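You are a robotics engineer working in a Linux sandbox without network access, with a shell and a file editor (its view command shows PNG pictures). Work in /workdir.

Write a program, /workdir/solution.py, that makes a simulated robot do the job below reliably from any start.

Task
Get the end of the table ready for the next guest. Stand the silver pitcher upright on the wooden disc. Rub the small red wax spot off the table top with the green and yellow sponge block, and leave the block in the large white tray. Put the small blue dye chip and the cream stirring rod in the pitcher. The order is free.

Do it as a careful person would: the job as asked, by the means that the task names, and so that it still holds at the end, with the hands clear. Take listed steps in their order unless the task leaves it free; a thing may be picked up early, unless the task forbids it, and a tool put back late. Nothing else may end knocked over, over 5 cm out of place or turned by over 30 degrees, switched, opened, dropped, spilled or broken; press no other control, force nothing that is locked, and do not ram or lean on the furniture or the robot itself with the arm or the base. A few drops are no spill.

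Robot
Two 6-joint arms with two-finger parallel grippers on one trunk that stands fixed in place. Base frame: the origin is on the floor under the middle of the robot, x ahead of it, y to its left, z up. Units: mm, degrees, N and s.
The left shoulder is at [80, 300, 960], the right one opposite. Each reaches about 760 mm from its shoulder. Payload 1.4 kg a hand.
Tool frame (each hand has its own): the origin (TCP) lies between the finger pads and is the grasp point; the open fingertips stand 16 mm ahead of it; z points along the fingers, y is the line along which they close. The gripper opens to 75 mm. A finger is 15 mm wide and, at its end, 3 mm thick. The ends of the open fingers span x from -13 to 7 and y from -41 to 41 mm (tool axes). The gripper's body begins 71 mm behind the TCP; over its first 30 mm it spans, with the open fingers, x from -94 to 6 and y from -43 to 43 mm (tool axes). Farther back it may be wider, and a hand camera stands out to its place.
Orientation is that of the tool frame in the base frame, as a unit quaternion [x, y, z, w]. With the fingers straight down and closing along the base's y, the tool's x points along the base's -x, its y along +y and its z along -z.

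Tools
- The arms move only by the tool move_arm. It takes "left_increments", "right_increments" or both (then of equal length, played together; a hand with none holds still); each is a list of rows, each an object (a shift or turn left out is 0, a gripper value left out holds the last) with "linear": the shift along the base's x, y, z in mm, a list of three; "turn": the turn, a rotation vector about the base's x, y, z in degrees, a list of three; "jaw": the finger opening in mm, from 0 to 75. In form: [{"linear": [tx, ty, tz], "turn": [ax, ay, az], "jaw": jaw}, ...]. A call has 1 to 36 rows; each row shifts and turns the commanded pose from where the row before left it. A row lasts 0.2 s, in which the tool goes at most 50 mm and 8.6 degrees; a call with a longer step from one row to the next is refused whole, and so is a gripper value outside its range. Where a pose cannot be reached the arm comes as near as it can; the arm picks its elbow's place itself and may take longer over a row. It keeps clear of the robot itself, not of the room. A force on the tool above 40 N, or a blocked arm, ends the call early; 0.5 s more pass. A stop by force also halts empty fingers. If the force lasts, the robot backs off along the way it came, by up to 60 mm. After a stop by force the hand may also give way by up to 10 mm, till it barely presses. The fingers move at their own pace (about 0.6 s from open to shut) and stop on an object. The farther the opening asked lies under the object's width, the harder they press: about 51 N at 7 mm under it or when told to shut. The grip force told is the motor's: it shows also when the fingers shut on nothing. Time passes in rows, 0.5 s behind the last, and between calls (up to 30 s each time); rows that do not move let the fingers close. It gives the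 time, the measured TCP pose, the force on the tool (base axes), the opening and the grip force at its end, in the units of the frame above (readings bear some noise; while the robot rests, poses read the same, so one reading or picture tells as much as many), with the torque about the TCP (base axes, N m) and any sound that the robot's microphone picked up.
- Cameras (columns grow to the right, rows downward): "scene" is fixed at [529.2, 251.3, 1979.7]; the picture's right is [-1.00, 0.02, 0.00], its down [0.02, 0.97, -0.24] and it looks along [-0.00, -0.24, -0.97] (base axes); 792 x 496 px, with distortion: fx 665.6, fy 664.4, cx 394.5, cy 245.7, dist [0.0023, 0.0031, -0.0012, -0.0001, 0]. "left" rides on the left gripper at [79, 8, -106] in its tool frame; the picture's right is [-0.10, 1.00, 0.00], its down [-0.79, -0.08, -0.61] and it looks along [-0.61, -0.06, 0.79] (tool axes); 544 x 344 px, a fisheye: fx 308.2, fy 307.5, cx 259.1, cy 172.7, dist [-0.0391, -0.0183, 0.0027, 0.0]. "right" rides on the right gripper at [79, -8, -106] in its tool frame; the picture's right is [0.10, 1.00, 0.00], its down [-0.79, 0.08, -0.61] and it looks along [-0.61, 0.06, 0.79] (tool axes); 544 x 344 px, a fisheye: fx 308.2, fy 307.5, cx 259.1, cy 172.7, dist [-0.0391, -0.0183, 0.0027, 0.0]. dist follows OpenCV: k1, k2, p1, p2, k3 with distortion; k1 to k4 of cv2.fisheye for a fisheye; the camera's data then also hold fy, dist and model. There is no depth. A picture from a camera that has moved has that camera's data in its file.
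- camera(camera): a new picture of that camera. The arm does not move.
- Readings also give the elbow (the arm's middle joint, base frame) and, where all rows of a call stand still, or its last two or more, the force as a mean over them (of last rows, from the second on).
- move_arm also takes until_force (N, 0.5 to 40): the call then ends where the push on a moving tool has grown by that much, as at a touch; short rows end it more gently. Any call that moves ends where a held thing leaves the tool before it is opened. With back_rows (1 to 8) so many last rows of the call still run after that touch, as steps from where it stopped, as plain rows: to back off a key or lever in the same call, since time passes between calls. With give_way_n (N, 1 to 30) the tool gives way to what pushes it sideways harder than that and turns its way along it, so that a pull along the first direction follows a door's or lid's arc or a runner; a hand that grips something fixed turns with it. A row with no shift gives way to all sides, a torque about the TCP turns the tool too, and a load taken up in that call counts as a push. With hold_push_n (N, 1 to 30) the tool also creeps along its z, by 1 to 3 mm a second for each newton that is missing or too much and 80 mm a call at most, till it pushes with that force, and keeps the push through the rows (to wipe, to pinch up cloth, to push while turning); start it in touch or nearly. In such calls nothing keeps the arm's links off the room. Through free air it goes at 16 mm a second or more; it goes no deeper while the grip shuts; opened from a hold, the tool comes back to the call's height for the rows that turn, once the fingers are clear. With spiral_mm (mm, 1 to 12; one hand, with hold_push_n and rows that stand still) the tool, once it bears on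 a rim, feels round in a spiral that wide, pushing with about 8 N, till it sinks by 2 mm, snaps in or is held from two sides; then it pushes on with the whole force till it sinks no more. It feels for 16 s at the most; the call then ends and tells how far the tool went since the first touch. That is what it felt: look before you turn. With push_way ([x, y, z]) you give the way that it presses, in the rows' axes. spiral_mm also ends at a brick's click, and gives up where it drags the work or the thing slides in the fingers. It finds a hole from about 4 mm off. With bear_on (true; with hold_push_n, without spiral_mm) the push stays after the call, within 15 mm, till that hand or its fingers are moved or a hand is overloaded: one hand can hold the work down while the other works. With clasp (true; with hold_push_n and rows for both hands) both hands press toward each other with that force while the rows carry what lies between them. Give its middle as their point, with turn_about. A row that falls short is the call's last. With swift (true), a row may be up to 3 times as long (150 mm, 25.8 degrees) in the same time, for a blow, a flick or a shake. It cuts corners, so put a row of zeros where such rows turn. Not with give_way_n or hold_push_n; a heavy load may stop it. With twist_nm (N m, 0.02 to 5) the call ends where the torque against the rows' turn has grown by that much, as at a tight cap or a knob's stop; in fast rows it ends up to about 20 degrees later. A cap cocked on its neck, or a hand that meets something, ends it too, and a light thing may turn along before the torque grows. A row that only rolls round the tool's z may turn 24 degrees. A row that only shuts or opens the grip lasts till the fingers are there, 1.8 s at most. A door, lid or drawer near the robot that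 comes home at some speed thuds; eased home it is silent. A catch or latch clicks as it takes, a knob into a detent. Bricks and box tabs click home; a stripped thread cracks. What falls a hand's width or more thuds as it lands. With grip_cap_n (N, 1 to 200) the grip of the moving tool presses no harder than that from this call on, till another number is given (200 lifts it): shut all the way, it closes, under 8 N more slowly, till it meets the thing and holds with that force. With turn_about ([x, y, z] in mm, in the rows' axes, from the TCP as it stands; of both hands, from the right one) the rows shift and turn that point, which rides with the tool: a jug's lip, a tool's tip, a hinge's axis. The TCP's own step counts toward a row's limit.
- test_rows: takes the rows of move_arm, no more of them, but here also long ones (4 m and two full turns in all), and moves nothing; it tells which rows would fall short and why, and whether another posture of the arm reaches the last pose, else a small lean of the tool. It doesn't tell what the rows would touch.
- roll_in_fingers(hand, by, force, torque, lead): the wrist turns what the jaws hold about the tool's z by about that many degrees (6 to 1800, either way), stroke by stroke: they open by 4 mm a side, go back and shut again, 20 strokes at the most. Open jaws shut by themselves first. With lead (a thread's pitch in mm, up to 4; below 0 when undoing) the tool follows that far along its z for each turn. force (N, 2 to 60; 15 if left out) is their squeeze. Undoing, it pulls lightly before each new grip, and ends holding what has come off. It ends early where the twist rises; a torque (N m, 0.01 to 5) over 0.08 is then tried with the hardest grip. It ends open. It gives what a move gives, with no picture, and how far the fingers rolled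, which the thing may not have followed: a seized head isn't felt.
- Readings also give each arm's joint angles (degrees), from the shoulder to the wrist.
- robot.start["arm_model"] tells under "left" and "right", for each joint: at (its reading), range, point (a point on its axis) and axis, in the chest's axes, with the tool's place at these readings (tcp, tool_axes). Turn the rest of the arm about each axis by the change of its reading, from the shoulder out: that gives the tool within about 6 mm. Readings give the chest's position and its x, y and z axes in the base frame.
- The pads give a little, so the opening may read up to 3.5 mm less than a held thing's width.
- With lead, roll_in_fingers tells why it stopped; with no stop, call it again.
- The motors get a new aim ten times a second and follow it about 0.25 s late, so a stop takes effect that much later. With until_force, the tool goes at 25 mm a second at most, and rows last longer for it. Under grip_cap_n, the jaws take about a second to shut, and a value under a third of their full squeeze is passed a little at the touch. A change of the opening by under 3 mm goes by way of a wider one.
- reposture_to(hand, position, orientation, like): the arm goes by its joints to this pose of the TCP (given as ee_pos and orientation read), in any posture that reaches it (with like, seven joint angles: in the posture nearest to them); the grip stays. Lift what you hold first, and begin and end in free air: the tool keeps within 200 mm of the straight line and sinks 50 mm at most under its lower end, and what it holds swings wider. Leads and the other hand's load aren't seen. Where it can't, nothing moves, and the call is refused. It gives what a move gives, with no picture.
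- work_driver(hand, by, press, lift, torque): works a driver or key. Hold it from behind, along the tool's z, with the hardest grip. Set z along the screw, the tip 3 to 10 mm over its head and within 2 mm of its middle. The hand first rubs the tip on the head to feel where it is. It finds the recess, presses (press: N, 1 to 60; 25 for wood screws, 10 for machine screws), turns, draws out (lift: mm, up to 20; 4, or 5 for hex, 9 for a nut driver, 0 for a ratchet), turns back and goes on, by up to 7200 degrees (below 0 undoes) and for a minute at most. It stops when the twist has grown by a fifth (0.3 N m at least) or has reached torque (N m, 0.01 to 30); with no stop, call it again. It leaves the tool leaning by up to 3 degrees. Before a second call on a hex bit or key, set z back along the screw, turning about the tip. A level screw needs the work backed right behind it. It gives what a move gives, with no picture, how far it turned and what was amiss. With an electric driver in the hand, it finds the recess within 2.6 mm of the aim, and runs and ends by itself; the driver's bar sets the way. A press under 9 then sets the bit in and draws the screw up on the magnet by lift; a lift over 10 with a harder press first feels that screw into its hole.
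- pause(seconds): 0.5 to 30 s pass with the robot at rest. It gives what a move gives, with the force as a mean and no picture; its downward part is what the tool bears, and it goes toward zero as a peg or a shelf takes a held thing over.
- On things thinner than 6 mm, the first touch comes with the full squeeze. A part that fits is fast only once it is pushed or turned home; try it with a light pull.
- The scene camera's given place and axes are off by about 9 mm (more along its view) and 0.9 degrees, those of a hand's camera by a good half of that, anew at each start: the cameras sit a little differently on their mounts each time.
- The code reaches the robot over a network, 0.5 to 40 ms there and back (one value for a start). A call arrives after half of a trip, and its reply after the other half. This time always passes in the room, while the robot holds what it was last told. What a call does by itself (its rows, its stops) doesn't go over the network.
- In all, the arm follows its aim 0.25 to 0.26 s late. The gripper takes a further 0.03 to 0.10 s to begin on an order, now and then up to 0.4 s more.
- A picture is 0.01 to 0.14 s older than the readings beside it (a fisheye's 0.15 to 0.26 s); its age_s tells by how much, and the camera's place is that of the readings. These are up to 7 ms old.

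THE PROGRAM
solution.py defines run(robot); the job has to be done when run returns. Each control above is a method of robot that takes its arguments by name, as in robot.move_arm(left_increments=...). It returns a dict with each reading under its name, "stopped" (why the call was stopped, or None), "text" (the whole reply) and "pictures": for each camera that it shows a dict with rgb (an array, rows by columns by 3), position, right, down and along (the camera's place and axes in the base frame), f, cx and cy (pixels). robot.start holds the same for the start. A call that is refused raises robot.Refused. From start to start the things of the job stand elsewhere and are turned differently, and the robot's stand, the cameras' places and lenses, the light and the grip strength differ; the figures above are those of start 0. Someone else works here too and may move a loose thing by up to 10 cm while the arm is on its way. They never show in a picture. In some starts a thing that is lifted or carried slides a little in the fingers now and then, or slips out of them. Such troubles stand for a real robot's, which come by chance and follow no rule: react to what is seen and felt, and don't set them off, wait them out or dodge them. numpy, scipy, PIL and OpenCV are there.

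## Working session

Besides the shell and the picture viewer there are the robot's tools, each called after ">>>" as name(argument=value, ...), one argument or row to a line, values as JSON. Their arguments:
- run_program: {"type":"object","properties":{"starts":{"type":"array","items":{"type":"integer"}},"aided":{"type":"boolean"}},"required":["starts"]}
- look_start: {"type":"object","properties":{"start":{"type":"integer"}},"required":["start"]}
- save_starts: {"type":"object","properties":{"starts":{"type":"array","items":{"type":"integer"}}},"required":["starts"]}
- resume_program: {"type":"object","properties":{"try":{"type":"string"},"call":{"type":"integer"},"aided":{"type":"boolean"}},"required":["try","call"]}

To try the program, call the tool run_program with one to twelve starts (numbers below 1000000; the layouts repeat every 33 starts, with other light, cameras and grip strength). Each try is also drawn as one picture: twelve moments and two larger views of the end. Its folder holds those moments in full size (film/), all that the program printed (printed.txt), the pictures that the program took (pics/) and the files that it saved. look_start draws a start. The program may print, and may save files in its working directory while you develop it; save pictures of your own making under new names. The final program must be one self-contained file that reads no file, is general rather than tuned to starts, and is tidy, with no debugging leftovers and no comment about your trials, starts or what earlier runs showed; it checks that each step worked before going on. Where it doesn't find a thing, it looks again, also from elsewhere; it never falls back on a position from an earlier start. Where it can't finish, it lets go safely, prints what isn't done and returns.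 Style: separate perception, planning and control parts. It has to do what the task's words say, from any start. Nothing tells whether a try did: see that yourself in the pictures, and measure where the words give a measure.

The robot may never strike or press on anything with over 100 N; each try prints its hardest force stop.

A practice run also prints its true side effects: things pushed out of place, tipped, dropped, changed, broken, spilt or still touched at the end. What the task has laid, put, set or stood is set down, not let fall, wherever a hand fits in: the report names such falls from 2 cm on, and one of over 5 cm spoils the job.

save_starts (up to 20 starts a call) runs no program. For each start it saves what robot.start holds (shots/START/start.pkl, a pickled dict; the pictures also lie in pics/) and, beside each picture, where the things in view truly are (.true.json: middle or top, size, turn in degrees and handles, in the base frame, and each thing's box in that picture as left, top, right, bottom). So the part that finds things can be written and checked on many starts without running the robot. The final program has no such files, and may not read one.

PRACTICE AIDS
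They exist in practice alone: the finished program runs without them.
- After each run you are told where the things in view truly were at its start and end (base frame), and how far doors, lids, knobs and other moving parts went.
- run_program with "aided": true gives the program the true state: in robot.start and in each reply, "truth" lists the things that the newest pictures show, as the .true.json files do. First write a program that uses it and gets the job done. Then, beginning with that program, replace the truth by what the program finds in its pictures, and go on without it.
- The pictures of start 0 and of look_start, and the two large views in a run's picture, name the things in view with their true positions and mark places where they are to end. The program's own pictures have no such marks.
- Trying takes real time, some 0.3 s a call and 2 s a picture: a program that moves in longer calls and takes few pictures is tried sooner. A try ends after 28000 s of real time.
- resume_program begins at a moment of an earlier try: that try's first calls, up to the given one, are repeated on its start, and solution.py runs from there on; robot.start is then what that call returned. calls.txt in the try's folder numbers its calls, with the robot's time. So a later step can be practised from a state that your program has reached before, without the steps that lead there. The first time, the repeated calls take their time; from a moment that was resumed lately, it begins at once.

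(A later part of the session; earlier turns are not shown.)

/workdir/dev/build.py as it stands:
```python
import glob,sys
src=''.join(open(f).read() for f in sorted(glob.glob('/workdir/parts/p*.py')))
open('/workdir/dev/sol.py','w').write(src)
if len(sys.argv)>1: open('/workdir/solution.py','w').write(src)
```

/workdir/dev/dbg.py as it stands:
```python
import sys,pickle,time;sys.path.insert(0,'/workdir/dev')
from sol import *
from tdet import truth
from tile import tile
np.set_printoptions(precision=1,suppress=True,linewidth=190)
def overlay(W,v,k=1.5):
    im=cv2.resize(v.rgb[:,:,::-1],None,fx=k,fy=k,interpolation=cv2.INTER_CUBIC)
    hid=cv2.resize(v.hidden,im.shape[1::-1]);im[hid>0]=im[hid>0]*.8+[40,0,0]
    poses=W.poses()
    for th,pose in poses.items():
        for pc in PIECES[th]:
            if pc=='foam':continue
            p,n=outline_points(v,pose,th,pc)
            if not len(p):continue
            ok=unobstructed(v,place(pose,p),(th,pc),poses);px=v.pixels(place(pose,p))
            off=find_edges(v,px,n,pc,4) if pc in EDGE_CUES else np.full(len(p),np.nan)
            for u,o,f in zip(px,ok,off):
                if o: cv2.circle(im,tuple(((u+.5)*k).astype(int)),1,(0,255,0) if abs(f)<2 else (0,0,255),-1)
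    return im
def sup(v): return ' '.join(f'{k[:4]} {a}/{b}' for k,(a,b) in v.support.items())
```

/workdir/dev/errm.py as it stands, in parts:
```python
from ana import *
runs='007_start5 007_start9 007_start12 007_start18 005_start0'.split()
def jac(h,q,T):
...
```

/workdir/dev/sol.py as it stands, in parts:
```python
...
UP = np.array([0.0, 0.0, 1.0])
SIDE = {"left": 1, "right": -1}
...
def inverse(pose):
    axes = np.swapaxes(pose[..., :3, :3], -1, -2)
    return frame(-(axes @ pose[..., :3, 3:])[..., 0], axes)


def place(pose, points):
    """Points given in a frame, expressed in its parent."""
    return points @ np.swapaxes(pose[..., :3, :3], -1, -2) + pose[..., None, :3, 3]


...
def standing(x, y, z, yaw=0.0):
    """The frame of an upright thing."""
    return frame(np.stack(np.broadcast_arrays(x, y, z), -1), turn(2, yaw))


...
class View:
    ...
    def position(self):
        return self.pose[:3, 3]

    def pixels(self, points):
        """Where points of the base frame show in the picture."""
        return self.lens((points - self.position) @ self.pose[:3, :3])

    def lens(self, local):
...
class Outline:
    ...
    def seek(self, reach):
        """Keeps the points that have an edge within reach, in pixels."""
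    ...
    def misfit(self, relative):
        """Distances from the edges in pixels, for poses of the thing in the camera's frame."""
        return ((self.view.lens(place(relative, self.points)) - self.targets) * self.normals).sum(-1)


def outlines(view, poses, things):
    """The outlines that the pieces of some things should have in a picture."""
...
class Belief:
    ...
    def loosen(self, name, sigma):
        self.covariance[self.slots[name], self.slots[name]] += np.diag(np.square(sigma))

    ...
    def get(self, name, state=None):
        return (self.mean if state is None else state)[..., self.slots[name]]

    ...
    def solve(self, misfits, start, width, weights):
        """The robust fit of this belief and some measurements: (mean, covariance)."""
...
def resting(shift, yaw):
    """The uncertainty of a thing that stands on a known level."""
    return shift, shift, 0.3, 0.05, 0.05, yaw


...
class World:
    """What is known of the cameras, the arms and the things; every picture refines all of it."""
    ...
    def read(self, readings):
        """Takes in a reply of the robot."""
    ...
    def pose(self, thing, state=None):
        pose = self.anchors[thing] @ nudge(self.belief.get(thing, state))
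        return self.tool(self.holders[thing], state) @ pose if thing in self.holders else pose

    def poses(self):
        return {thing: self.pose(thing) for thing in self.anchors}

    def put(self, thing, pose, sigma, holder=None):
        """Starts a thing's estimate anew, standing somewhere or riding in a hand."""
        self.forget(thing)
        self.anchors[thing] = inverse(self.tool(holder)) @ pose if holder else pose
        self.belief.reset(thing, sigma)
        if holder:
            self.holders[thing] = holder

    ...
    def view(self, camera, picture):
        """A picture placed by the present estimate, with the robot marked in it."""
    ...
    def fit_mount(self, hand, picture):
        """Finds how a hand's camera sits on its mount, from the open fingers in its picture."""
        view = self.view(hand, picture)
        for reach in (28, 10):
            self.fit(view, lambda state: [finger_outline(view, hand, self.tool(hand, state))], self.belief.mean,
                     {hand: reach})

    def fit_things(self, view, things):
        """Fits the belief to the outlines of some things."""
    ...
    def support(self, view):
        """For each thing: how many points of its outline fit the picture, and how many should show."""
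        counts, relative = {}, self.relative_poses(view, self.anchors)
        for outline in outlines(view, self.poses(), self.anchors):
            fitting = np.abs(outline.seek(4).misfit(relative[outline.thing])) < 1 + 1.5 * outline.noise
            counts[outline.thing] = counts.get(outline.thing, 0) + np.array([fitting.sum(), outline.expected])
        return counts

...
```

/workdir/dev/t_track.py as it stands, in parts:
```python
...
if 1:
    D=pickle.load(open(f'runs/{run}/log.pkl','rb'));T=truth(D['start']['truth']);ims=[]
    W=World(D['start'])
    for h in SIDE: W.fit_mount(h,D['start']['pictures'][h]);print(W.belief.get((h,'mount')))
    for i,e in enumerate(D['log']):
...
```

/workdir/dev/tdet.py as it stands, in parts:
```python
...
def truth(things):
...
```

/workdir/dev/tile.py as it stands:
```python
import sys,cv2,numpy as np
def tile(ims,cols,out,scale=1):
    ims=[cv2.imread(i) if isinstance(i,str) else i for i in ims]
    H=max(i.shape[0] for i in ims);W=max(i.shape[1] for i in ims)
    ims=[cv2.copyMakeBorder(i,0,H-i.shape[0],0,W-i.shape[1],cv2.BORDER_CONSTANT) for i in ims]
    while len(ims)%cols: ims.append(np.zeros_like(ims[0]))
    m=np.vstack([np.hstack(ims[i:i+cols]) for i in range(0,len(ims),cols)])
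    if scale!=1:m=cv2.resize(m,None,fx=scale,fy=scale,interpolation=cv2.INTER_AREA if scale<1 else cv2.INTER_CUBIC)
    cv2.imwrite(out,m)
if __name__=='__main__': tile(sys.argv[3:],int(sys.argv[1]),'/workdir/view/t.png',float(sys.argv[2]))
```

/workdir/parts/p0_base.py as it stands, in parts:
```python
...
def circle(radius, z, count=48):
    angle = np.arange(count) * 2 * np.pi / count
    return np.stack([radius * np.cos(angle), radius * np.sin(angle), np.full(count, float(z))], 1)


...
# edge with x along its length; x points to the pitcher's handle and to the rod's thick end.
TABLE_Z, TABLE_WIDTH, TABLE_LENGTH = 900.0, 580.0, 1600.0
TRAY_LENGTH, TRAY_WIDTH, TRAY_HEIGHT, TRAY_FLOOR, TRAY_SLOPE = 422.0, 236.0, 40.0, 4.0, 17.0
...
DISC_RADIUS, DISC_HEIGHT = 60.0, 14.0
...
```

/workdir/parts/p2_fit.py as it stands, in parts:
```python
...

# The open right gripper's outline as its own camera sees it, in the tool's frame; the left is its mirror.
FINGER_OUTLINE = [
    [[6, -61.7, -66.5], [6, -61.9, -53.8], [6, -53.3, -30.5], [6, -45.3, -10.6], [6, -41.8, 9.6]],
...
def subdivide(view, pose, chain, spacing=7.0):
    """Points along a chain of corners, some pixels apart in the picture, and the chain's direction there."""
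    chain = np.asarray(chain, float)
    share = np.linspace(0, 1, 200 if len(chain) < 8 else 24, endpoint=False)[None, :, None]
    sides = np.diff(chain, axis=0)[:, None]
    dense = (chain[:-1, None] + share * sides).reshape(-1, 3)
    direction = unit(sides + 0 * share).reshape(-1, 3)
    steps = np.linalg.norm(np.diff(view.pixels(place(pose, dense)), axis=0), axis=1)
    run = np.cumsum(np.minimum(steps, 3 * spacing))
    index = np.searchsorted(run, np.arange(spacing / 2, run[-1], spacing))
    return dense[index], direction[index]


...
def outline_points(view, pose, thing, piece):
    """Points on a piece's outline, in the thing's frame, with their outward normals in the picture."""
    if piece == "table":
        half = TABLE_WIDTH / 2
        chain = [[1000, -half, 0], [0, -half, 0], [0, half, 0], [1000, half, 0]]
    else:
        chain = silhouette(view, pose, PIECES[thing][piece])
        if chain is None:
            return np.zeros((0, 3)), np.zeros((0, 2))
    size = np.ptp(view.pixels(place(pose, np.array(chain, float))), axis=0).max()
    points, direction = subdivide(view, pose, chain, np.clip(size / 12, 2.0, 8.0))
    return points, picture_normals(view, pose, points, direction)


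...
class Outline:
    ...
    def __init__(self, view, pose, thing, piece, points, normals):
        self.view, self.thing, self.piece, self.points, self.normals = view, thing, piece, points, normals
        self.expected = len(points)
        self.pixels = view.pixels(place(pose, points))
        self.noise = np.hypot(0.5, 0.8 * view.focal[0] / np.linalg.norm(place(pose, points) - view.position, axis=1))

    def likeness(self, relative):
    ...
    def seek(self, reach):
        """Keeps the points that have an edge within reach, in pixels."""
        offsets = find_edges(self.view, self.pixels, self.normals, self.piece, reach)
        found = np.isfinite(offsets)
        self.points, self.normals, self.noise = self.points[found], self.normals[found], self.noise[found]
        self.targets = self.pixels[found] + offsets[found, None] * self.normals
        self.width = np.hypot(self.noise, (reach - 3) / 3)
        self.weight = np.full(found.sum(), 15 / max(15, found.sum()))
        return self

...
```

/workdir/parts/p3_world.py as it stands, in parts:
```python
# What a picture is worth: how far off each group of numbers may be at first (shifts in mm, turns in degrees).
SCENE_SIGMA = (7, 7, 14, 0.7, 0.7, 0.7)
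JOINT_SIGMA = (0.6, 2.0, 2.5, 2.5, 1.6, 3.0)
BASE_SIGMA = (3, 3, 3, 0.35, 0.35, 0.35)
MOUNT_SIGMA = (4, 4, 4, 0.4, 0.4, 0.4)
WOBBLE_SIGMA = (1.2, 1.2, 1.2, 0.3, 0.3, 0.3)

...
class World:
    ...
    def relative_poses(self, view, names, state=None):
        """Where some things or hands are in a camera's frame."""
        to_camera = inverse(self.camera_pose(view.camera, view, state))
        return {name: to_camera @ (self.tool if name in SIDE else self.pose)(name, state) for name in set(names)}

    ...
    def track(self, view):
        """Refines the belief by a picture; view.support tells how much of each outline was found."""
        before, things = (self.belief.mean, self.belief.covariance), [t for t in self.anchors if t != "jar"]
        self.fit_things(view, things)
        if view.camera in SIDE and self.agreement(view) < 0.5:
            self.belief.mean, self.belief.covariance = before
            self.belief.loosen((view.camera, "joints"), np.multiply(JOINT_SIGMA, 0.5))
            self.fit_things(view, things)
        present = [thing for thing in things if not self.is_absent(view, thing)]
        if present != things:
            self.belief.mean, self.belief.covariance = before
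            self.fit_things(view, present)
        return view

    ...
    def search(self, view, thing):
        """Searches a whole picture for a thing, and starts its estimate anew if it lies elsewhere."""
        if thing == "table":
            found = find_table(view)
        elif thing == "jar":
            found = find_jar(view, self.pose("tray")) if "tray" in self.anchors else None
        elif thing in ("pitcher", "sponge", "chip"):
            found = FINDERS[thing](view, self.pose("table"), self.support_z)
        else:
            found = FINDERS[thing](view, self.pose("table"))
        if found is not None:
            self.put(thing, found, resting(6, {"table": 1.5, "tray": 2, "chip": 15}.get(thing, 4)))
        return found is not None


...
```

View /workdir/view/t.png

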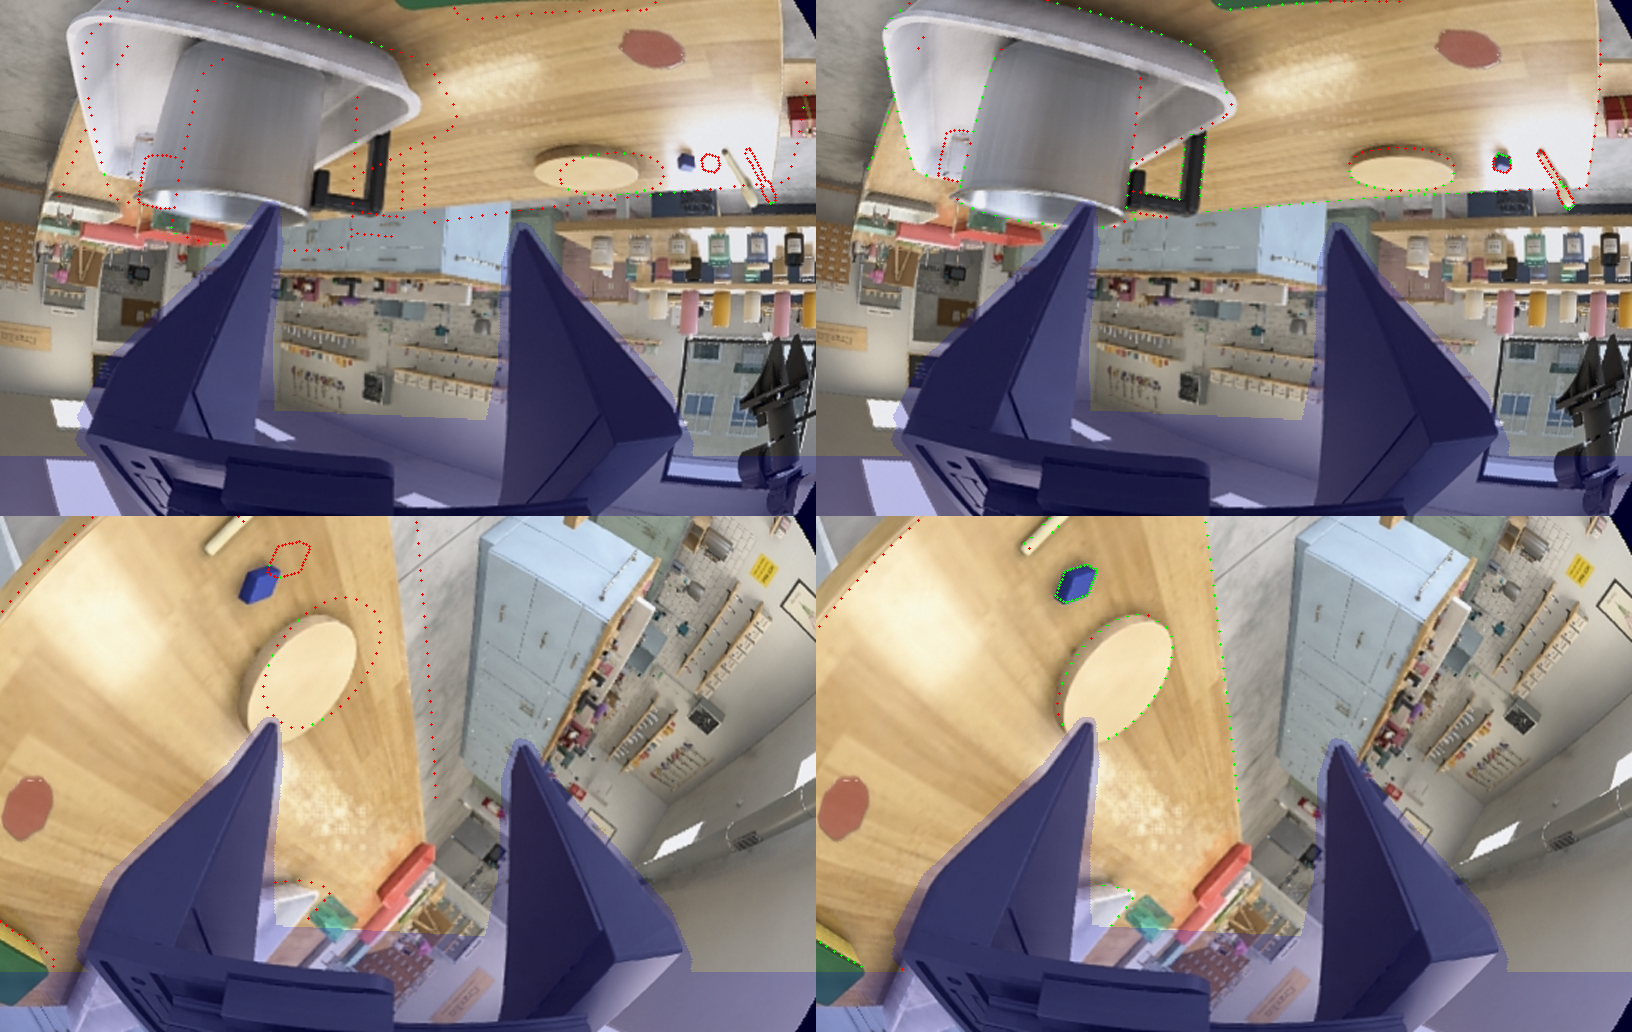

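```bash
cd /workdir; cat > dev/t_tab.py <<'E'
from dbg import *
R=[];TR=[];DI=[]
for run in '007_start5 007_start9 007_start12 007_start18 005_start0'.split():
    D=pickle.load(open(f'runs/{run}/log.pkl','rb'));T=truth(D['start']['truth']);T.pop('jar',None)
    T['table']=T['table']@standing(0,25,0);T['rod']=T['rod']@standing(0,0,0,1.5)
    W=World(D['start'])
    for h in SIDE: W.fit_mount(h,D['start']['pictures'][h])
    for k in T: W.put(k,T[k],resting(.6,.5) if k!='table' else resting(2,.3))
    for i,e in enumerate(D['log']):
        W.read(e['read']);h=e['cam']
        if h in SIDE: W.belief.loosen((h,'wobble'),[2,2,2,.5,.5,.5])
        v=W.view(h,e['pic']);W.fit_things(v,[k for k in T if k!='table'])
        s={k:x for k,x in v.support.items() if k!='table'};a,b=sum(s.values())
        if h=='scene': print(run,'scene',W.belief.get('scene'),sup(v))
        if a<.6*b or len(s)<3: continue
        for o in outlines(v,W.poses(),['table']):
            o.seek(25);m=-o.misfit(inverse(v.pose)@W.pose('table'));cam=place(inverse(W.pose('table')),v.position[None])[0]
            for ed,sel,out,n in (('near',abs(o.points[:,0])<.01,-cam[0],[-1,0,0]),('right',o.points[:,1]<-289.99,-cam[1]-290,[0,-1,0]),('left',o.points[:,1]>289.99,cam[1]-290,[0,1,0])):
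                if sel.sum()<8: continue
                P=place(W.pose('table'),o.points[sel]);px=v.pixels(P)
                dn=((v.pixels(P+W.pose('table')[:3,:3]@n)-px)*o.normals[sel]).sum(1);dz=((v.pixels(P-UP)-px)*o.normals[sel]).sum(1)
                R.append((run[4:],ed,h[0],round(out),round(cam[2]),round(np.median(m[sel]),1),round(np.median(dn),2),round(np.median(dz),2)))
    print(run,{k:W.belief.get(k)[[0,1,5]].round(1).tolist() for k in T}); print([ (W.belief.get((h,'joints')),W.belief.get((h,'base'))) for h in SIDE])
pickle.dump(R,open('dev/tab.pkl','wb'))
for ed in('near','right','left'):
    for r in sorted([r for r in R if r[1]==ed],key=lambda r:r[3])[::3]:print(*r, 'mm out %.1f'%(r[5]/r[6]), 'mm down %.1f'%(r[5]/r[7]) if r[3]>20 else '')
E
python3 dev/t_tab.py
```

```text
007_start5 scene [-1.5  0.8 -2.9  0.7  0.6  0.4] pitc 51/52 disc 38/38 spon 36/36 tray 44/68 chip 16/16 rod 34/50 tabl 101/102
007_start5 {'pitcher': [-0.6, -0.5, -0.1], 'disc': [0.6, 0.7, 0.0], 'sponge': [0.3, 0.2, 0.3], 'tray': [1.3, -0.4, -0.3], 'chip': [0.6, 0.5, -0.1], 'rod': [0.3, 0.2, 0.1], 'table': [0.0, 0.0, 0.0]}
[(array([ 0.4, -0. , -0.6,  1.5,  1.7, -1.4]), array([ 4.2, -2. ,  0.5,  0.1, -0.1, -0.1])), (array([ 0.3, -1.9,  1.3, -5. , -0.3,  2.9]), array([-9.4, -3.5,  0.2, -0.4, -0.4,  0.1]))]
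007_start9 scene [2.6 8.3 6.  0.  0.3 1.4] pitc 48/56 disc 37/37 spon 34/34 tray 57/81 chip 19/19 rod 32/49 tabl 103/155
007_start9 {'pitcher': [-0.6, -0.2, -0.4], 'disc': [0.3, 0.1, 0.0], 'sponge': [0.3, 0.0, 0.1], 'tray': [0.5, -0.4, -0.1], 'chip': [-0.4, -0.1, -0.0], 'rod': [0.4, 0.3, 0.0], 'table': [0.0, 0.0, 0.0]}
[(array([-0.3, -0.3, -0.9,  0.4, -0.9,  2. ]), array([-1.8,  1.8,  0.2, -0. , -0. ,  0.1])), (array([ 0.4, -1.4,  0.9, -2.7,  1.4,  2.5]), array([-3.9, -1.6,  0.7, -0. , -0.2,  0.2]))]
007_start12 scene [10.3  7.  20.5 -0.3  1.3  0. ] pitc 46/58 disc 37/37 spon 33/35 tray 62/90 chip 22/22 rod 33/50 tabl 106/167
007_start12 {'pitcher': [-0.4, -0.0, -0.2], 'disc': [0.2, 0.0, 0.1], 'sponge': [0.1, -0.2, 0.1], 'tray': [0.4, -0.6, 0.0], 'chip': [-0.3, -0.2, -0.1], 'rod': [0.6, -0.1, -0.0], 'table': [0.0, 0.0, 0.0]}
[(array([-0.4, -0.2, -0.5, -0.9, -0.7,  5.1]), array([-4. ,  1.5,  1.6,  0. , -0.2,  0.1])), (array([ 0.3, -0.9,  0.4, -1.8,  0.5, -1.1]), array([-1.3, -2.8,  1. ,  0.1, -0.1,  0.1]))]
007_start18 scene [ 3.5  0.4 -0.3  0.5 -0.3 -0.5] pitc 51/57 disc 37/37 spon 27/34 tray 40/91 chip 22/22 rod 35/54 tabl 158/161
007_start18 {'pitcher': [0.6, 0.1, 0.1], 'disc': [1.4, 0.3, 0.0], 'sponge': [0.5, -0.8, 0.0], 'tray': [-1.1, 1.2, 0.1], 'chip': [-0.2, -0.8, -0.3], 'rod': [0.2, -0.2, -0.0], 'table': [0.0, 0.0, 0.0]}
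[(array([ 0.3, -0.3, -0.7,  0. ,  2.1,  1.7]), array([-2.7, -0.7, -1.4,  0.2, -0.3, -0.1])), (array([ 0.5, -1.2,  0.6, -1.7,  1.3,  0.7]), array([-2.4, -0.8,  1.2, -0.1, -0. ,  0.2]))]
005_start0 scene [ -7.8  -9.4 -11.9   0.6  -0.3   0.2] pitc 46/62 disc 37/37 spon 35/35 tray 47/90 chip 23/23 rod 34/50 tabl 116/164
005_start0 scene [-11.1 -14.  -11.8   0.4  -0.2   0.1] pitc 46/61 disc 37/37 spon 15/15 tray 51/90 chip 23/23 rod 34/50 tabl 88/148
005_start0 scene [-12.7 -16.2 -12.3   0.2  -0.1   0.1] pitc 45/61 disc 37/37 spon 29/29 tray 54/90 chip 23/23 rod 34/50 tabl 96/155
005_start0 scene [-12.7 -18.8 -12.4   0.1  -0.1   0.1] pitc 48/61 disc 37/37 spon 22/22 tray 56/90 chip 23/23 rod 34/50 tabl 87/147
005_start0 scene [-13.4 -20.3 -12.5   0.   -0.    0.1] pitc 47/61 disc 26/26 spon 35/35 tray 58/90 rod 28/44 tabl 82/144
005_start0 scene [-13.9 -20.9 -12.5   0.   -0.    0.1] pitc 47/61 disc 37/37 spon 35/35 tray 59/90 chip 23/23 rod 34/50 tabl 91/152
005_start0 scene [-13.6 -21.6 -12.5  -0.   -0.    0.1] pitc 47/61 disc 37/37 spon 35/35 tray 59/90 rod 27/43 tabl 87/151
005_start0 {'pitcher': [0.7, 0.1, -0.2], 'disc': [-0.2, -0.2, 0.1], 'sponge': [1.8, -0.1, -0.2], 'tray': [1.1, 1.3, 0.1], 'chip': [-0.3, -0.3, 0.2], 'rod': [-0.1, 0.2, 0.0], 'table': [0.0, 0.0, 0.0]}
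[(array([-0.4,  0.5, -1. ,  2.3,  0.7,  1.7]), array([ 4.3, -1.9,  0.3,  0.2, -0.1,  0.1])), (array([-0.1, -0.6,  0.2, -0.5, -1.4, -2.7]), array([ 3.9, -1.5,  0.1,  0.1,  0.1, -0. ]))]
start5 near s -359 1116 -0.6 0.38 -0.12 mm out -1.6 
start0 near s -193 1097 -0.9 0.6 -0.11 mm out -1.5 
start0 near s -192 1097 -1.2 0.57 -0.1 mm out -2.1 
start0 near s -187 1093 -1.1 0.59 -0.1 mm out -1.9 
start12 near l -101 252 -1.0 0.95 -0.38 mm out -1.1 
start5 near l -96 251 -1.0 0.94 -0.36 mm out -1.1 
start5 near l -89 295 0.7 0.92 -0.28 mm out 0.8 
start12 near r -55 260 -1.5 1.06 -0.22 mm out -1.4 
start0 near l -47 276 -1.6 0.95 -0.16 mm out -1.7 
start18 near r -33 192 -0.3 1.04 -0.18 mm out -0.3 
start0 near l -24 335 -0.5 0.91 -0.07 mm out -0.5 
start18 near r -16 190 -1.6 1.49 -0.12 mm out -1.1 
start18 near r -5 264 -0.4 0.97 -0.02 mm out -0.4 
start0 near r 2 212 -2.6 1.13 0.01 mm out -2.3 
start9 near r 8 161 0.8 1.32 0.07 mm out 0.6 
start0 near l 12 191 -2.0 1.46 0.09 mm out -1.4 
start5 near r 18 183 0.6 1.13 0.11 mm out 0.5 
start5 near r 26 145 2.7 1.41 0.25 mm out 1.9 mm down 10.8
start12 near l 32 213 4.4 1.27 0.19 mm out 3.5 mm down 23.2
start9 near l 38 293 4.3 0.93 0.12 mm out 4.6 mm down 35.8
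start12 near l 47 107 14.1 1.13 0.5 mm out 12.5 mm down 28.2
start12 near r 59 103 -1.7 1.05 0.6 mm out -1.6 mm down -2.8
start9 near r 65 281 5.4 0.83 0.19 mm out 6.5 mm down 28.4
start12 near r 79 170 -1.8 0.91 0.42 mm out -2.0 mm down -4.3
start9 near l 81 127 15.1 0.82 0.52 mm out 18.4 mm down 29.0
start12 near l 87 167 9.6 0.63 0.33 mm out 15.2 mm down 29.1
start5 near l 95 164 17.9 1.04 0.6 mm out 17.2 mm down 29.8
start12 near l 105 201 14.0 0.95 0.49 mm out 14.7 mm down 28.6
start18 near r 132 144 17.6 0.76 0.7 mm out 23.2 mm down 25.1
start9 near r 138 113 1.1 1.03 1.25 mm out 1.1 mm down 0.9
start18 near l 161 199 22.3 0.88 0.71 mm out 25.3 mm down 31.4
start18 near l 192 225 18.0 0.66 0.56 mm out 27.3 mm down 32.1
start18 near l 247 195 22.9 0.53 0.67 mm out 43.2 mm down 34.2
start9 right l -730 169 -1.3 0.09 -0.39 mm out -14.4 
start9 right l -675 190 -0.8 0.11 -0.39 mm out -7.3 
start12 right l -614 186 -0.4 0.13 -0.44 mm out -3.1 
start5 right l -572 295 -1.6 0.21 -0.41 mm out -7.6 
start0 right s -553 1096 -3.1 0.51 -0.26 mm out -6.1 
start0 right s -549 1097 -3.4 0.51 -0.25 mm out -6.7 
start9 right l -498 206 -1.0 0.2 -0.48 mm out -5.0 
start12 right l -480 125 -0.7 0.16 -0.6 mm out -4.4 
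start5 right l -455 158 -1.4 0.2 -0.59 mm out -7.0 
start5 right l -415 273 -1.5 0.27 -0.41 mm out -5.6 
start12 right r -390 263 -1.1 0.3 -0.45 mm out -3.7 
start5 right s -340 1116 -1.2 0.42 -0.13 mm out -2.9 
start5 right l -306 233 -2.3 0.24 -0.32 mm out -9.6 
start0 right l -278 196 -2.0 0.33 -0.47 mm out -6.1 
start0 right r -222 175 -2.6 0.42 -0.53 mm out -6.2 
start18 right l -196 195 -0.5 0.38 -0.38 mm out -1.3 
start0 right r -183 199 -2.4 0.51 -0.47 mm out -4.7 
start0 right r -175 271 -3.6 0.56 -0.36 mm out -6.4 
start18 right s -134 1139 -0.1 0.6 -0.07 mm out -0.2 
start0 right r -72 250 -3.3 0.71 -0.2 mm out -4.6 
start5 right r 18 186 -0.7 0.44 0.04 mm out -1.6 
start18 right r 71 166 1.1 1.21 0.51 mm out 0.9 mm down 2.2
start5 left r -682 183 -0.4 0.11 -0.4 mm out -3.6 
start18 left r -605 264 -2.5 0.18 -0.4 mm out -13.9 
start0 left r -579 330 0.2 0.2 -0.35 mm out 1.0 
start18 left r -533 208 0.2 0.16 -0.4 mm out 1.2 
start5 left r -502 229 0.0 0.19 -0.42 mm out 0.0 
start5 left r -474 103 0.4 0.12 -0.54 mm out 3.3 
start5 left r -460 145 -0.7 0.15 -0.48 mm out -4.7 
start9 left s -443 1159 -0.4 0.46 -0.17 mm out -0.9 
start5 left r -425 142 -0.9 0.19 -0.57 mm out -4.7 
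start12 left r -407 213 0.1 0.26 -0.5 mm out 0.4 
start18 left l -402 199 -0.6 0.19 -0.38 mm out -3.2 
start0 left r -391 263 0.0 0.31 -0.46 mm out 0.0 
start18 left l -384 195 -0.2 0.2 -0.4 mm out -1.0 
start9 left r -369 161 0.5 0.23 -0.53 mm out 2.2 
start5 left r -354 204 0.5 0.31 -0.54 mm out 1.6 
start0 left r -349 212 1.2 0.2 -0.33 mm out 6.0 
start12 left r -328 265 0.4 0.38 -0.47 mm out 1.1 
start12 left r -309 216 0.2 0.34 -0.48 mm out 0.6 
start18 left l -282 164 -0.0 0.16 -0.27 mm out -0.0 
start12 left r -274 98 -0.2 0.23 -0.65 mm out -0.9 
start9 left r -267 215 -0.1 0.46 -0.57 mm out -0.2 
start9 left r -255 196 1.0 0.44 -0.57 mm out 2.3 
start5 left s -240 1116 -0.1 0.42 -0.09 mm out -0.2 
start5 left r -223 197 0.1 0.46 -0.52 mm out 0.2 
start12 left l -214 201 -0.0 0.36 -0.38 mm out -0.0 
start0 left l -201 293 -0.4 0.59 -0.4 mm out -0.7 
start12 left r -190 263 0.6 0.32 -0.23 mm out 1.9 
start18 left l -176 143 -0.7 0.35 -0.43 mm out -2.0 
start9 left r -161 237 0.5 0.5 -0.34 mm out 1.0 
start9 left l -155 251 -0.2 0.61 -0.38 mm out -0.3 
start12 left l -139 206 -0.3 0.66 -0.45 mm out -0.5 
start9 left r -132 281 0.7 0.36 -0.17 mm out 1.9 
start0 left l -101 279 0.2 0.65 -0.23 mm out 0.3 
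start9 left l -82 206 0.3 0.84 -0.34 mm out 0.4 
start0 left l -64 271 1.2 0.38 -0.09 mm out 3.2 
start12 left l -45 221 1.9 1.11 -0.23 mm out 1.7 
start9 left l -32 202 1.6 0.99 -0.16 mm out 1.6 
start0 left s -31 1097 1.0 0.65 -0.02 mm out 1.5 
start0 left s -27 1096 1.0 0.65 -0.02 mm out 1.5 
start12 left l -20 232 2.6 1.08 -0.09 mm out 2.4 
start5 left l -8 295 2.0 0.91 -0.03 mm out 2.2 
start12 left l 75 107 10.8 0.5 0.35 mm out 21.6 mm down 30.9
start9 left l 150 169 20.2 0.56 0.5 mm out 36.1 mm down 40.4
```

```bash
cd /workdir; python3 - <<'E'
s=open('parts/p0_base.py').read()
s=s.replace("TABLE_Z, TABLE_WIDTH, TABLE_LENGTH = 900.0, 580.0, 1600.0","TABLE_Z, TABLE_WIDTH, TABLE_LENGTH, TABLE_THICKNESS = 900.0, 576.0, 1600.0, 30.0")
open('parts/p0_base.py','w').write(s)
s=open('parts/p2_fit.py').read()
s=s.replace('''    if piece == "table":
        half = TABLE_WIDTH / 2
        chain = [[1000, -half, 0], [0, -half, 0], [0, half, 0], [1000, half, 0]]
    else:
''','''    if piece == "table":
        half, (x, y, _) = TABLE_WIDTH / 2, place(inverse(pose), view.position[None])[0]
        right, near, left = -TABLE_THICKNESS * np.array([y < -half, x < 0, y > half])
        chain = [[800, -half, right], [0, -half, right], [0, -half, near], [0, half, near], [0, half, left],
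                 [800, half, left]]
    elif piece == "disc":
        chain = circle(DISC_RADIUS, DISC_HEIGHT)[np.arange(49) % 48]
    else:
''')
s=s.replace("    share = np.linspace(0, 1, 200 if","    chain = chain[np.append(True, np.abs(np.diff(chain, axis=0)).sum(1) > 0)]\n    share = np.linspace(0, 1, 200 if")
s=s.replace('''        self.noise = np.hypot(0.5, 0.8 * view.focal[0] / np.linalg.norm(place(pose, points) - view.position, axis=1))
''','''        pixels_per_mm = view.focal[0] / np.linalg.norm(place(pose, points) - view.position, axis=1)
        self.noise = np.hypot(0.6, SHAPE_DOUBT.get(thing, 0.8) * pixels_per_mm)
''')
s=s.replace('''        self.weight = np.full(found.sum(), 15 / max(15, found.sum()))''','''        self.weight = np.full(found.sum(), min(0.5, 8 / max(1, found.sum())))''')
s=s.replace('''
# The open right gripper's''','''SHAPE_DOUBT = {"table": 2.5, "tray": 1.5, "pitcher": 1.0, "sponge": 1.2}

# The open right gripper's''')
open('parts/p2_fit.py','w').write(s)
s=open('parts/p3_world.py').read()
s=s.replace("SCENE_SIGMA = (7, 7, 14, 0.7, 0.7, 0.7)","SCENE_SIGMA = (14, 14, 14, 0.7, 0.7, 0.8)")
s=s.replace("BASE_SIGMA = (3, 3, 3, 0.35, 0.35, 0.35)","BASE_SIGMA = (4, 4, 2, 0.3, 0.3, 0.3)")
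s=s.replace("WOBBLE_SIGMA = (1.2, 1.2, 1.2, 0.3, 0.3, 0.3)","WOBBLE_SIGMA = (1.6, 1.6, 1.6, 0.4, 0.4, 0.4)")
s=s.replace('''        before, things = (self.belief.mean, self.belief.covariance), [t for t in self.anchors if t != "jar"]
''','''        things = [thing for thing in self.anchors if thing != "jar"]
        for thing in things:
            self.belief.loosen(thing, (0.5, 0.5, 0, 0, 0, 0.1 if thing in ("table", "tray") else 0.5))
        before = self.belief.mean, self.belief.covariance
''')
s=s.replace("self.belief.mean, self.belief.covariance = before\n            self.belief.loosen","self.belief.mean, self.belief.covariance = before[0], before[1].copy()\n            self.belief.loosen")
open('parts/p3_world.py','w').write(s)
E
python3 dev/build.py; for r in 007_start18 007_start9 007_start12 007_start5; do python3 dev/t_track.py $r > /tmp/$r.txt & [ $r = 007_start9 ] && wait; done; wait; for r in 007_start18 007_start9 007_start12 007_start5; do echo $r; grep innov /tmp/$r.txt | awk '{printf "%s%s ", $2,$3}'; echo; grep -o 'innov \[.*\]' /tmp/$r.txt | tr -d '[]' | awk '{printf "%d ", $2+.5}'; echo; tail -3 /tmp/$r.txt; done
```

```text
007_start18
s0.83 r0.57 r0.53 r0.76 r0.77 r0.72 r0.81 r0.63 r0.67 r0.78 r0.73 r0.66 r0.62 r0.51 r0.31 l0.74 l0.51 l0.50 l0.64 l0.60 l0.72 l0.76 l0.76 l0.54 l0.52 l0.71 l0.66 l0.65 l0.67 
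23 3 4 6 3 1 4 2 2 2 3 5 1 2 6 10 3 2 5 4 1 3 2 3 1 1 2 2 
{'pitcher': [-6.0, -3.0], 'disc': [1.0, -6.0], 'sponge': [-2.0, -4.0], 'tray': [-2.0, -3.0], 'chip': [-1.0, -5.0], 'rod': [-1.0, -7.0], 'table': [14.0, 17.0], 'jar': [-7.0, -5.0]}
[ 0.7 -0.1 -1.   0.4  2.1  1.8] [ 0.6 -2.4 -0.   0.2 -0.2 -0.2] [-0.6  3.9  9.4  0.2 -0.1 -0.1]
[ 0.2 -1.2  0.5 -1.8  1.1  0.6] [-6.5 -1.1 -0.2 -0.   0.   0. ] [-2.3  0.6 -1.5  0.7 -0.5 -0.3]
007_start9
s0.80 r0.66 r0.75 r0.75 r0.67 r0.76 r0.69 r0.74 r0.50 r0.56 r0.63 r0.66 r0.64 r0.23 r0.58 l0.76 l0.79 l0.74 l0.78 l0.67 l0.69 l0.79 l0.86 l0.65 l0.71 l0.74 l0.71 l0.86 l0.65 
28 9 4 7 6 4 2 2 5 2 3 1 6 2 13 8 2 3 2 1 1 1 3 3 3 6 1 2 
{'pitcher': [-1.0, 9.0], 'disc': [0.0, 6.0], 'sponge': [1.0, 4.0], 'tray': [-2.0, 12.0], 'chip': [-5.0, 3.0], 'rod': [-6.0, 4.0], 'table': [-3.0, 30.0]}
[-0.6 -0.1 -0.9  0.5 -0.8  2.3] [-7.9  2.6 -0.6 -0.2 -0.   0.2] [-1.6 -2.7 -4.4  0.3  0.   0.1]
[ 0.9 -1.7  1.3 -2.7  1.3  2.5] [-4.6  1.5  0.9 -0.1 -0.2  0.2] [-6.6 -0.6 -9.3 -0.3  0.2  0.3]
007_start12
s0.81 r0.47 r0.54 r0.64 r0.70 r0.78 r0.69 r0.71 r0.86 r0.74 r0.71 r0.71 r0.46 r0.55 r0.77 l0.77 l0.68 l0.72 l0.85 l0.69 l0.80 l0.75 l0.64 l0.80 l0.78 l0.79 l0.66 l0.79 l0.76 
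38 20 4 11 4 2 7 3 1 2 1 2 1 4 27 11 6 9 2 3 2 3 7 3 1 3 4 3 
{'pitcher': [-19.0, 15.0], 'disc': [-27.0, 16.0], 'sponge': [-18.0, 13.0], 'tray': [-21.0, 17.0], 'chip': [-20.0, 12.0], 'rod': [-22.0, 16.0], 'table': [-20.0, 39.0]}
[-0.6 -0.6 -0.4 -0.4 -0.6  5.3] [-21.4  10.   -1.   -0.   -0.1   0.2] [ 5.2 -2.   5.4 -0.5 -0.1 -0.3]
[ 1.1 -1.2  0.5 -1.5  0.5 -0.9] [-15.4   3.8  -0.    0.   -0.1   0.3] [-1.8 -2.4  2.6  0.2 -0.2 -0.1]
007_start5
s0.81 r0.64 r0.66 r0.73 r0.67 r0.67 r0.70 r0.53 r0.72 r0.67 r0.68 r0.67 r0.65 r0.74 r0.50 l0.72 l0.89 l0.60 l0.70 l0.84 l0.74 l0.77 l0.79 l0.84 l0.78 l0.76 l0.88 l0.80 l0.81 
19 4 5 7 7 3 1 4 8 3 2 3 1 1 16 5 6 7 1 2 4 4 2 6 0 2 3 2 
{'pitcher': [11.0, -1.0], 'disc': [18.0, -4.0], 'sponge': [13.0, -3.0], 'tray': [9.0, 3.0], 'chip': [11.0, -3.0], 'rod': [9.0, -3.0], 'table': [11.0, 23.0]}
[ 0.2  0.1 -0.6  1.4  1.7 -1.3] [12.8 -5.2  0.  -0.  -0.  -0.1] [-7.4 -0.7 -7.9 -0.4 -0.3  0.1]
[ 0.2 -1.3  0.9 -5.3 -0.5  2.5] [-1.8 -6.8  1.9 -0.3 -0.3  0.1] [ 1.2  3.5 -2.4 -0.1 -0.2 -0.1]
```

```bash
cd /workdir; python3 - <<'E'
s=open('parts/p3_world.py').read()
s=s.replace('''        if found is not None:
            self.put(thing, found, resting(6, {"table": 1.5, "tray": 2, "chip": 15}.get(thing, 4)))
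        return found is not None
''','''        if found is None:
            return False
        self.put(thing, found, resting(200, 60))
        ends = np.array([[-1, 0, 0], [1, 0, 0]]) * {"table": 250, "tray": 180, "chip": 20}.get(thing, 80)
        pixels = view.pixels(place(found, ends))
        width = np.full(4, 6 * view.focal[0] / np.linalg.norm(found[:3, 3] - view.position))

        def misfits(states):
            return (view.lens(place(self.relative_poses(view, [thing], states)[thing], ends)) - pixels).reshape(-1, 4)

        self.belief.mean, self.belief.covariance = self.belief.solve(misfits, self.belief.mean, width, 1.0)
        return True
''')
open('parts/p3_world.py','w').write(s)
E
python3 dev/build.py; python3 dev/t_track.py 007_start9 [0,8,13]
```

```text
[-1.5 -3.3 -4.2  0.1 -0.   0.1]
[-6.1 -0.1 -8.9 -0.  -0.1  0.1]
0 s 0.78 tabl 103/132 tray 64/82 disc 16/37 pitc 51/56 spon 34/34 chip 19/19 rod 32/49 | innov  3.0s
1 r 0.69 tabl 24/24 tray 7/7 disc 1/26 chip 27/32 rod 9/10 | innov [30.6 23.1 30.3] 2.2s
2 r 0.77 tabl 30/32 tray 14/14 disc 0/21 pitc 16/17 chip 30/30 rod 34/48 | innov [7.6 3.8 5.1] 2.6s
3 r 0.73 tabl 25/39 tray 16/18 disc 4/25 pitc 20/20 chip 40/40 rod 27/39 | innov [5.9 5.1 7.7] 2.3s
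4 r 0.67 tabl 34/43 tray 13/13 disc 1/29 pitc 27/40 chip 33/33 rod 30/48 | innov [6.6 5.2 8.3] 1.8s
5 r 0.75 tabl 51/51 disc 1/24 chip 9/9 rod 12/14 | innov [5.7 2.2 6. ] 1.7s
6 r 0.70 tabl 48/51 tray 18/20 disc 1/34 pitc 45/56 | innov [3.4 4.8 5.1] 1.8s
7 r 0.74 tabl 25/27 tray 17/18 disc 2/26 pitc 38/48 chip 24/24 rod 35/48 | innov [1.4 2.2 2.3] 1.9s
8 r 0.49 tabl 23/27 tray 11/14 disc 3/36 pitc 2/3 | innov [1.1 3.8 2. ] 2.6s
9 r 0.56 tabl 17/50 tray 4/4 disc 1/29 chip 31/31 rod 42/56 | innov [4.5 3.6 4.1] 1.8s
10 r 0.63 tabl 26/28 tray 14/23 disc 1/31 pitc 8/8 chip 19/19 | innov [2.1 3.4 3.5] 1.8s
11 r 0.63 tabl 47/64 disc 2/32 chip 18/18 rod 15/17 | innov [2.9 2.  2.6] 1.7s
12 r 0.63 tabl 46/58 disc 0/33 pitc 2/8 chip 31/31 rod 23/33 | innov [0.5 0.7 0.8] 1.7s
13 r 0.21 tabl 5/65 disc 1/36 chip 0/33 rod 31/46 | innov [5.4 4.1 5.2] 2.6s
{'pitcher': [4.0, 5.0], 'disc': [8.0, 1.0], 'sponge': [7.0, 0.0], 'tray': [3.0, 9.0], 'chip': [1.0, 0.0], 'rod': [0.0, -2.0], 'table': [4.0, 24.0]}
[-0. -0. -0. -0. -0. -0.] [-0. -0.  0.  0.  0.  0.] [-1.5 -3.3 -4.2  0.1 -0.   0.1]
[ 0.5 -1.5  1.1 -2.7  1.3  2.3] [-1.1  0.8  0.8 -0.1 -0.1  0.1] [-6.6 -0.6 -9.  -0.3  0.2  0.3]
```

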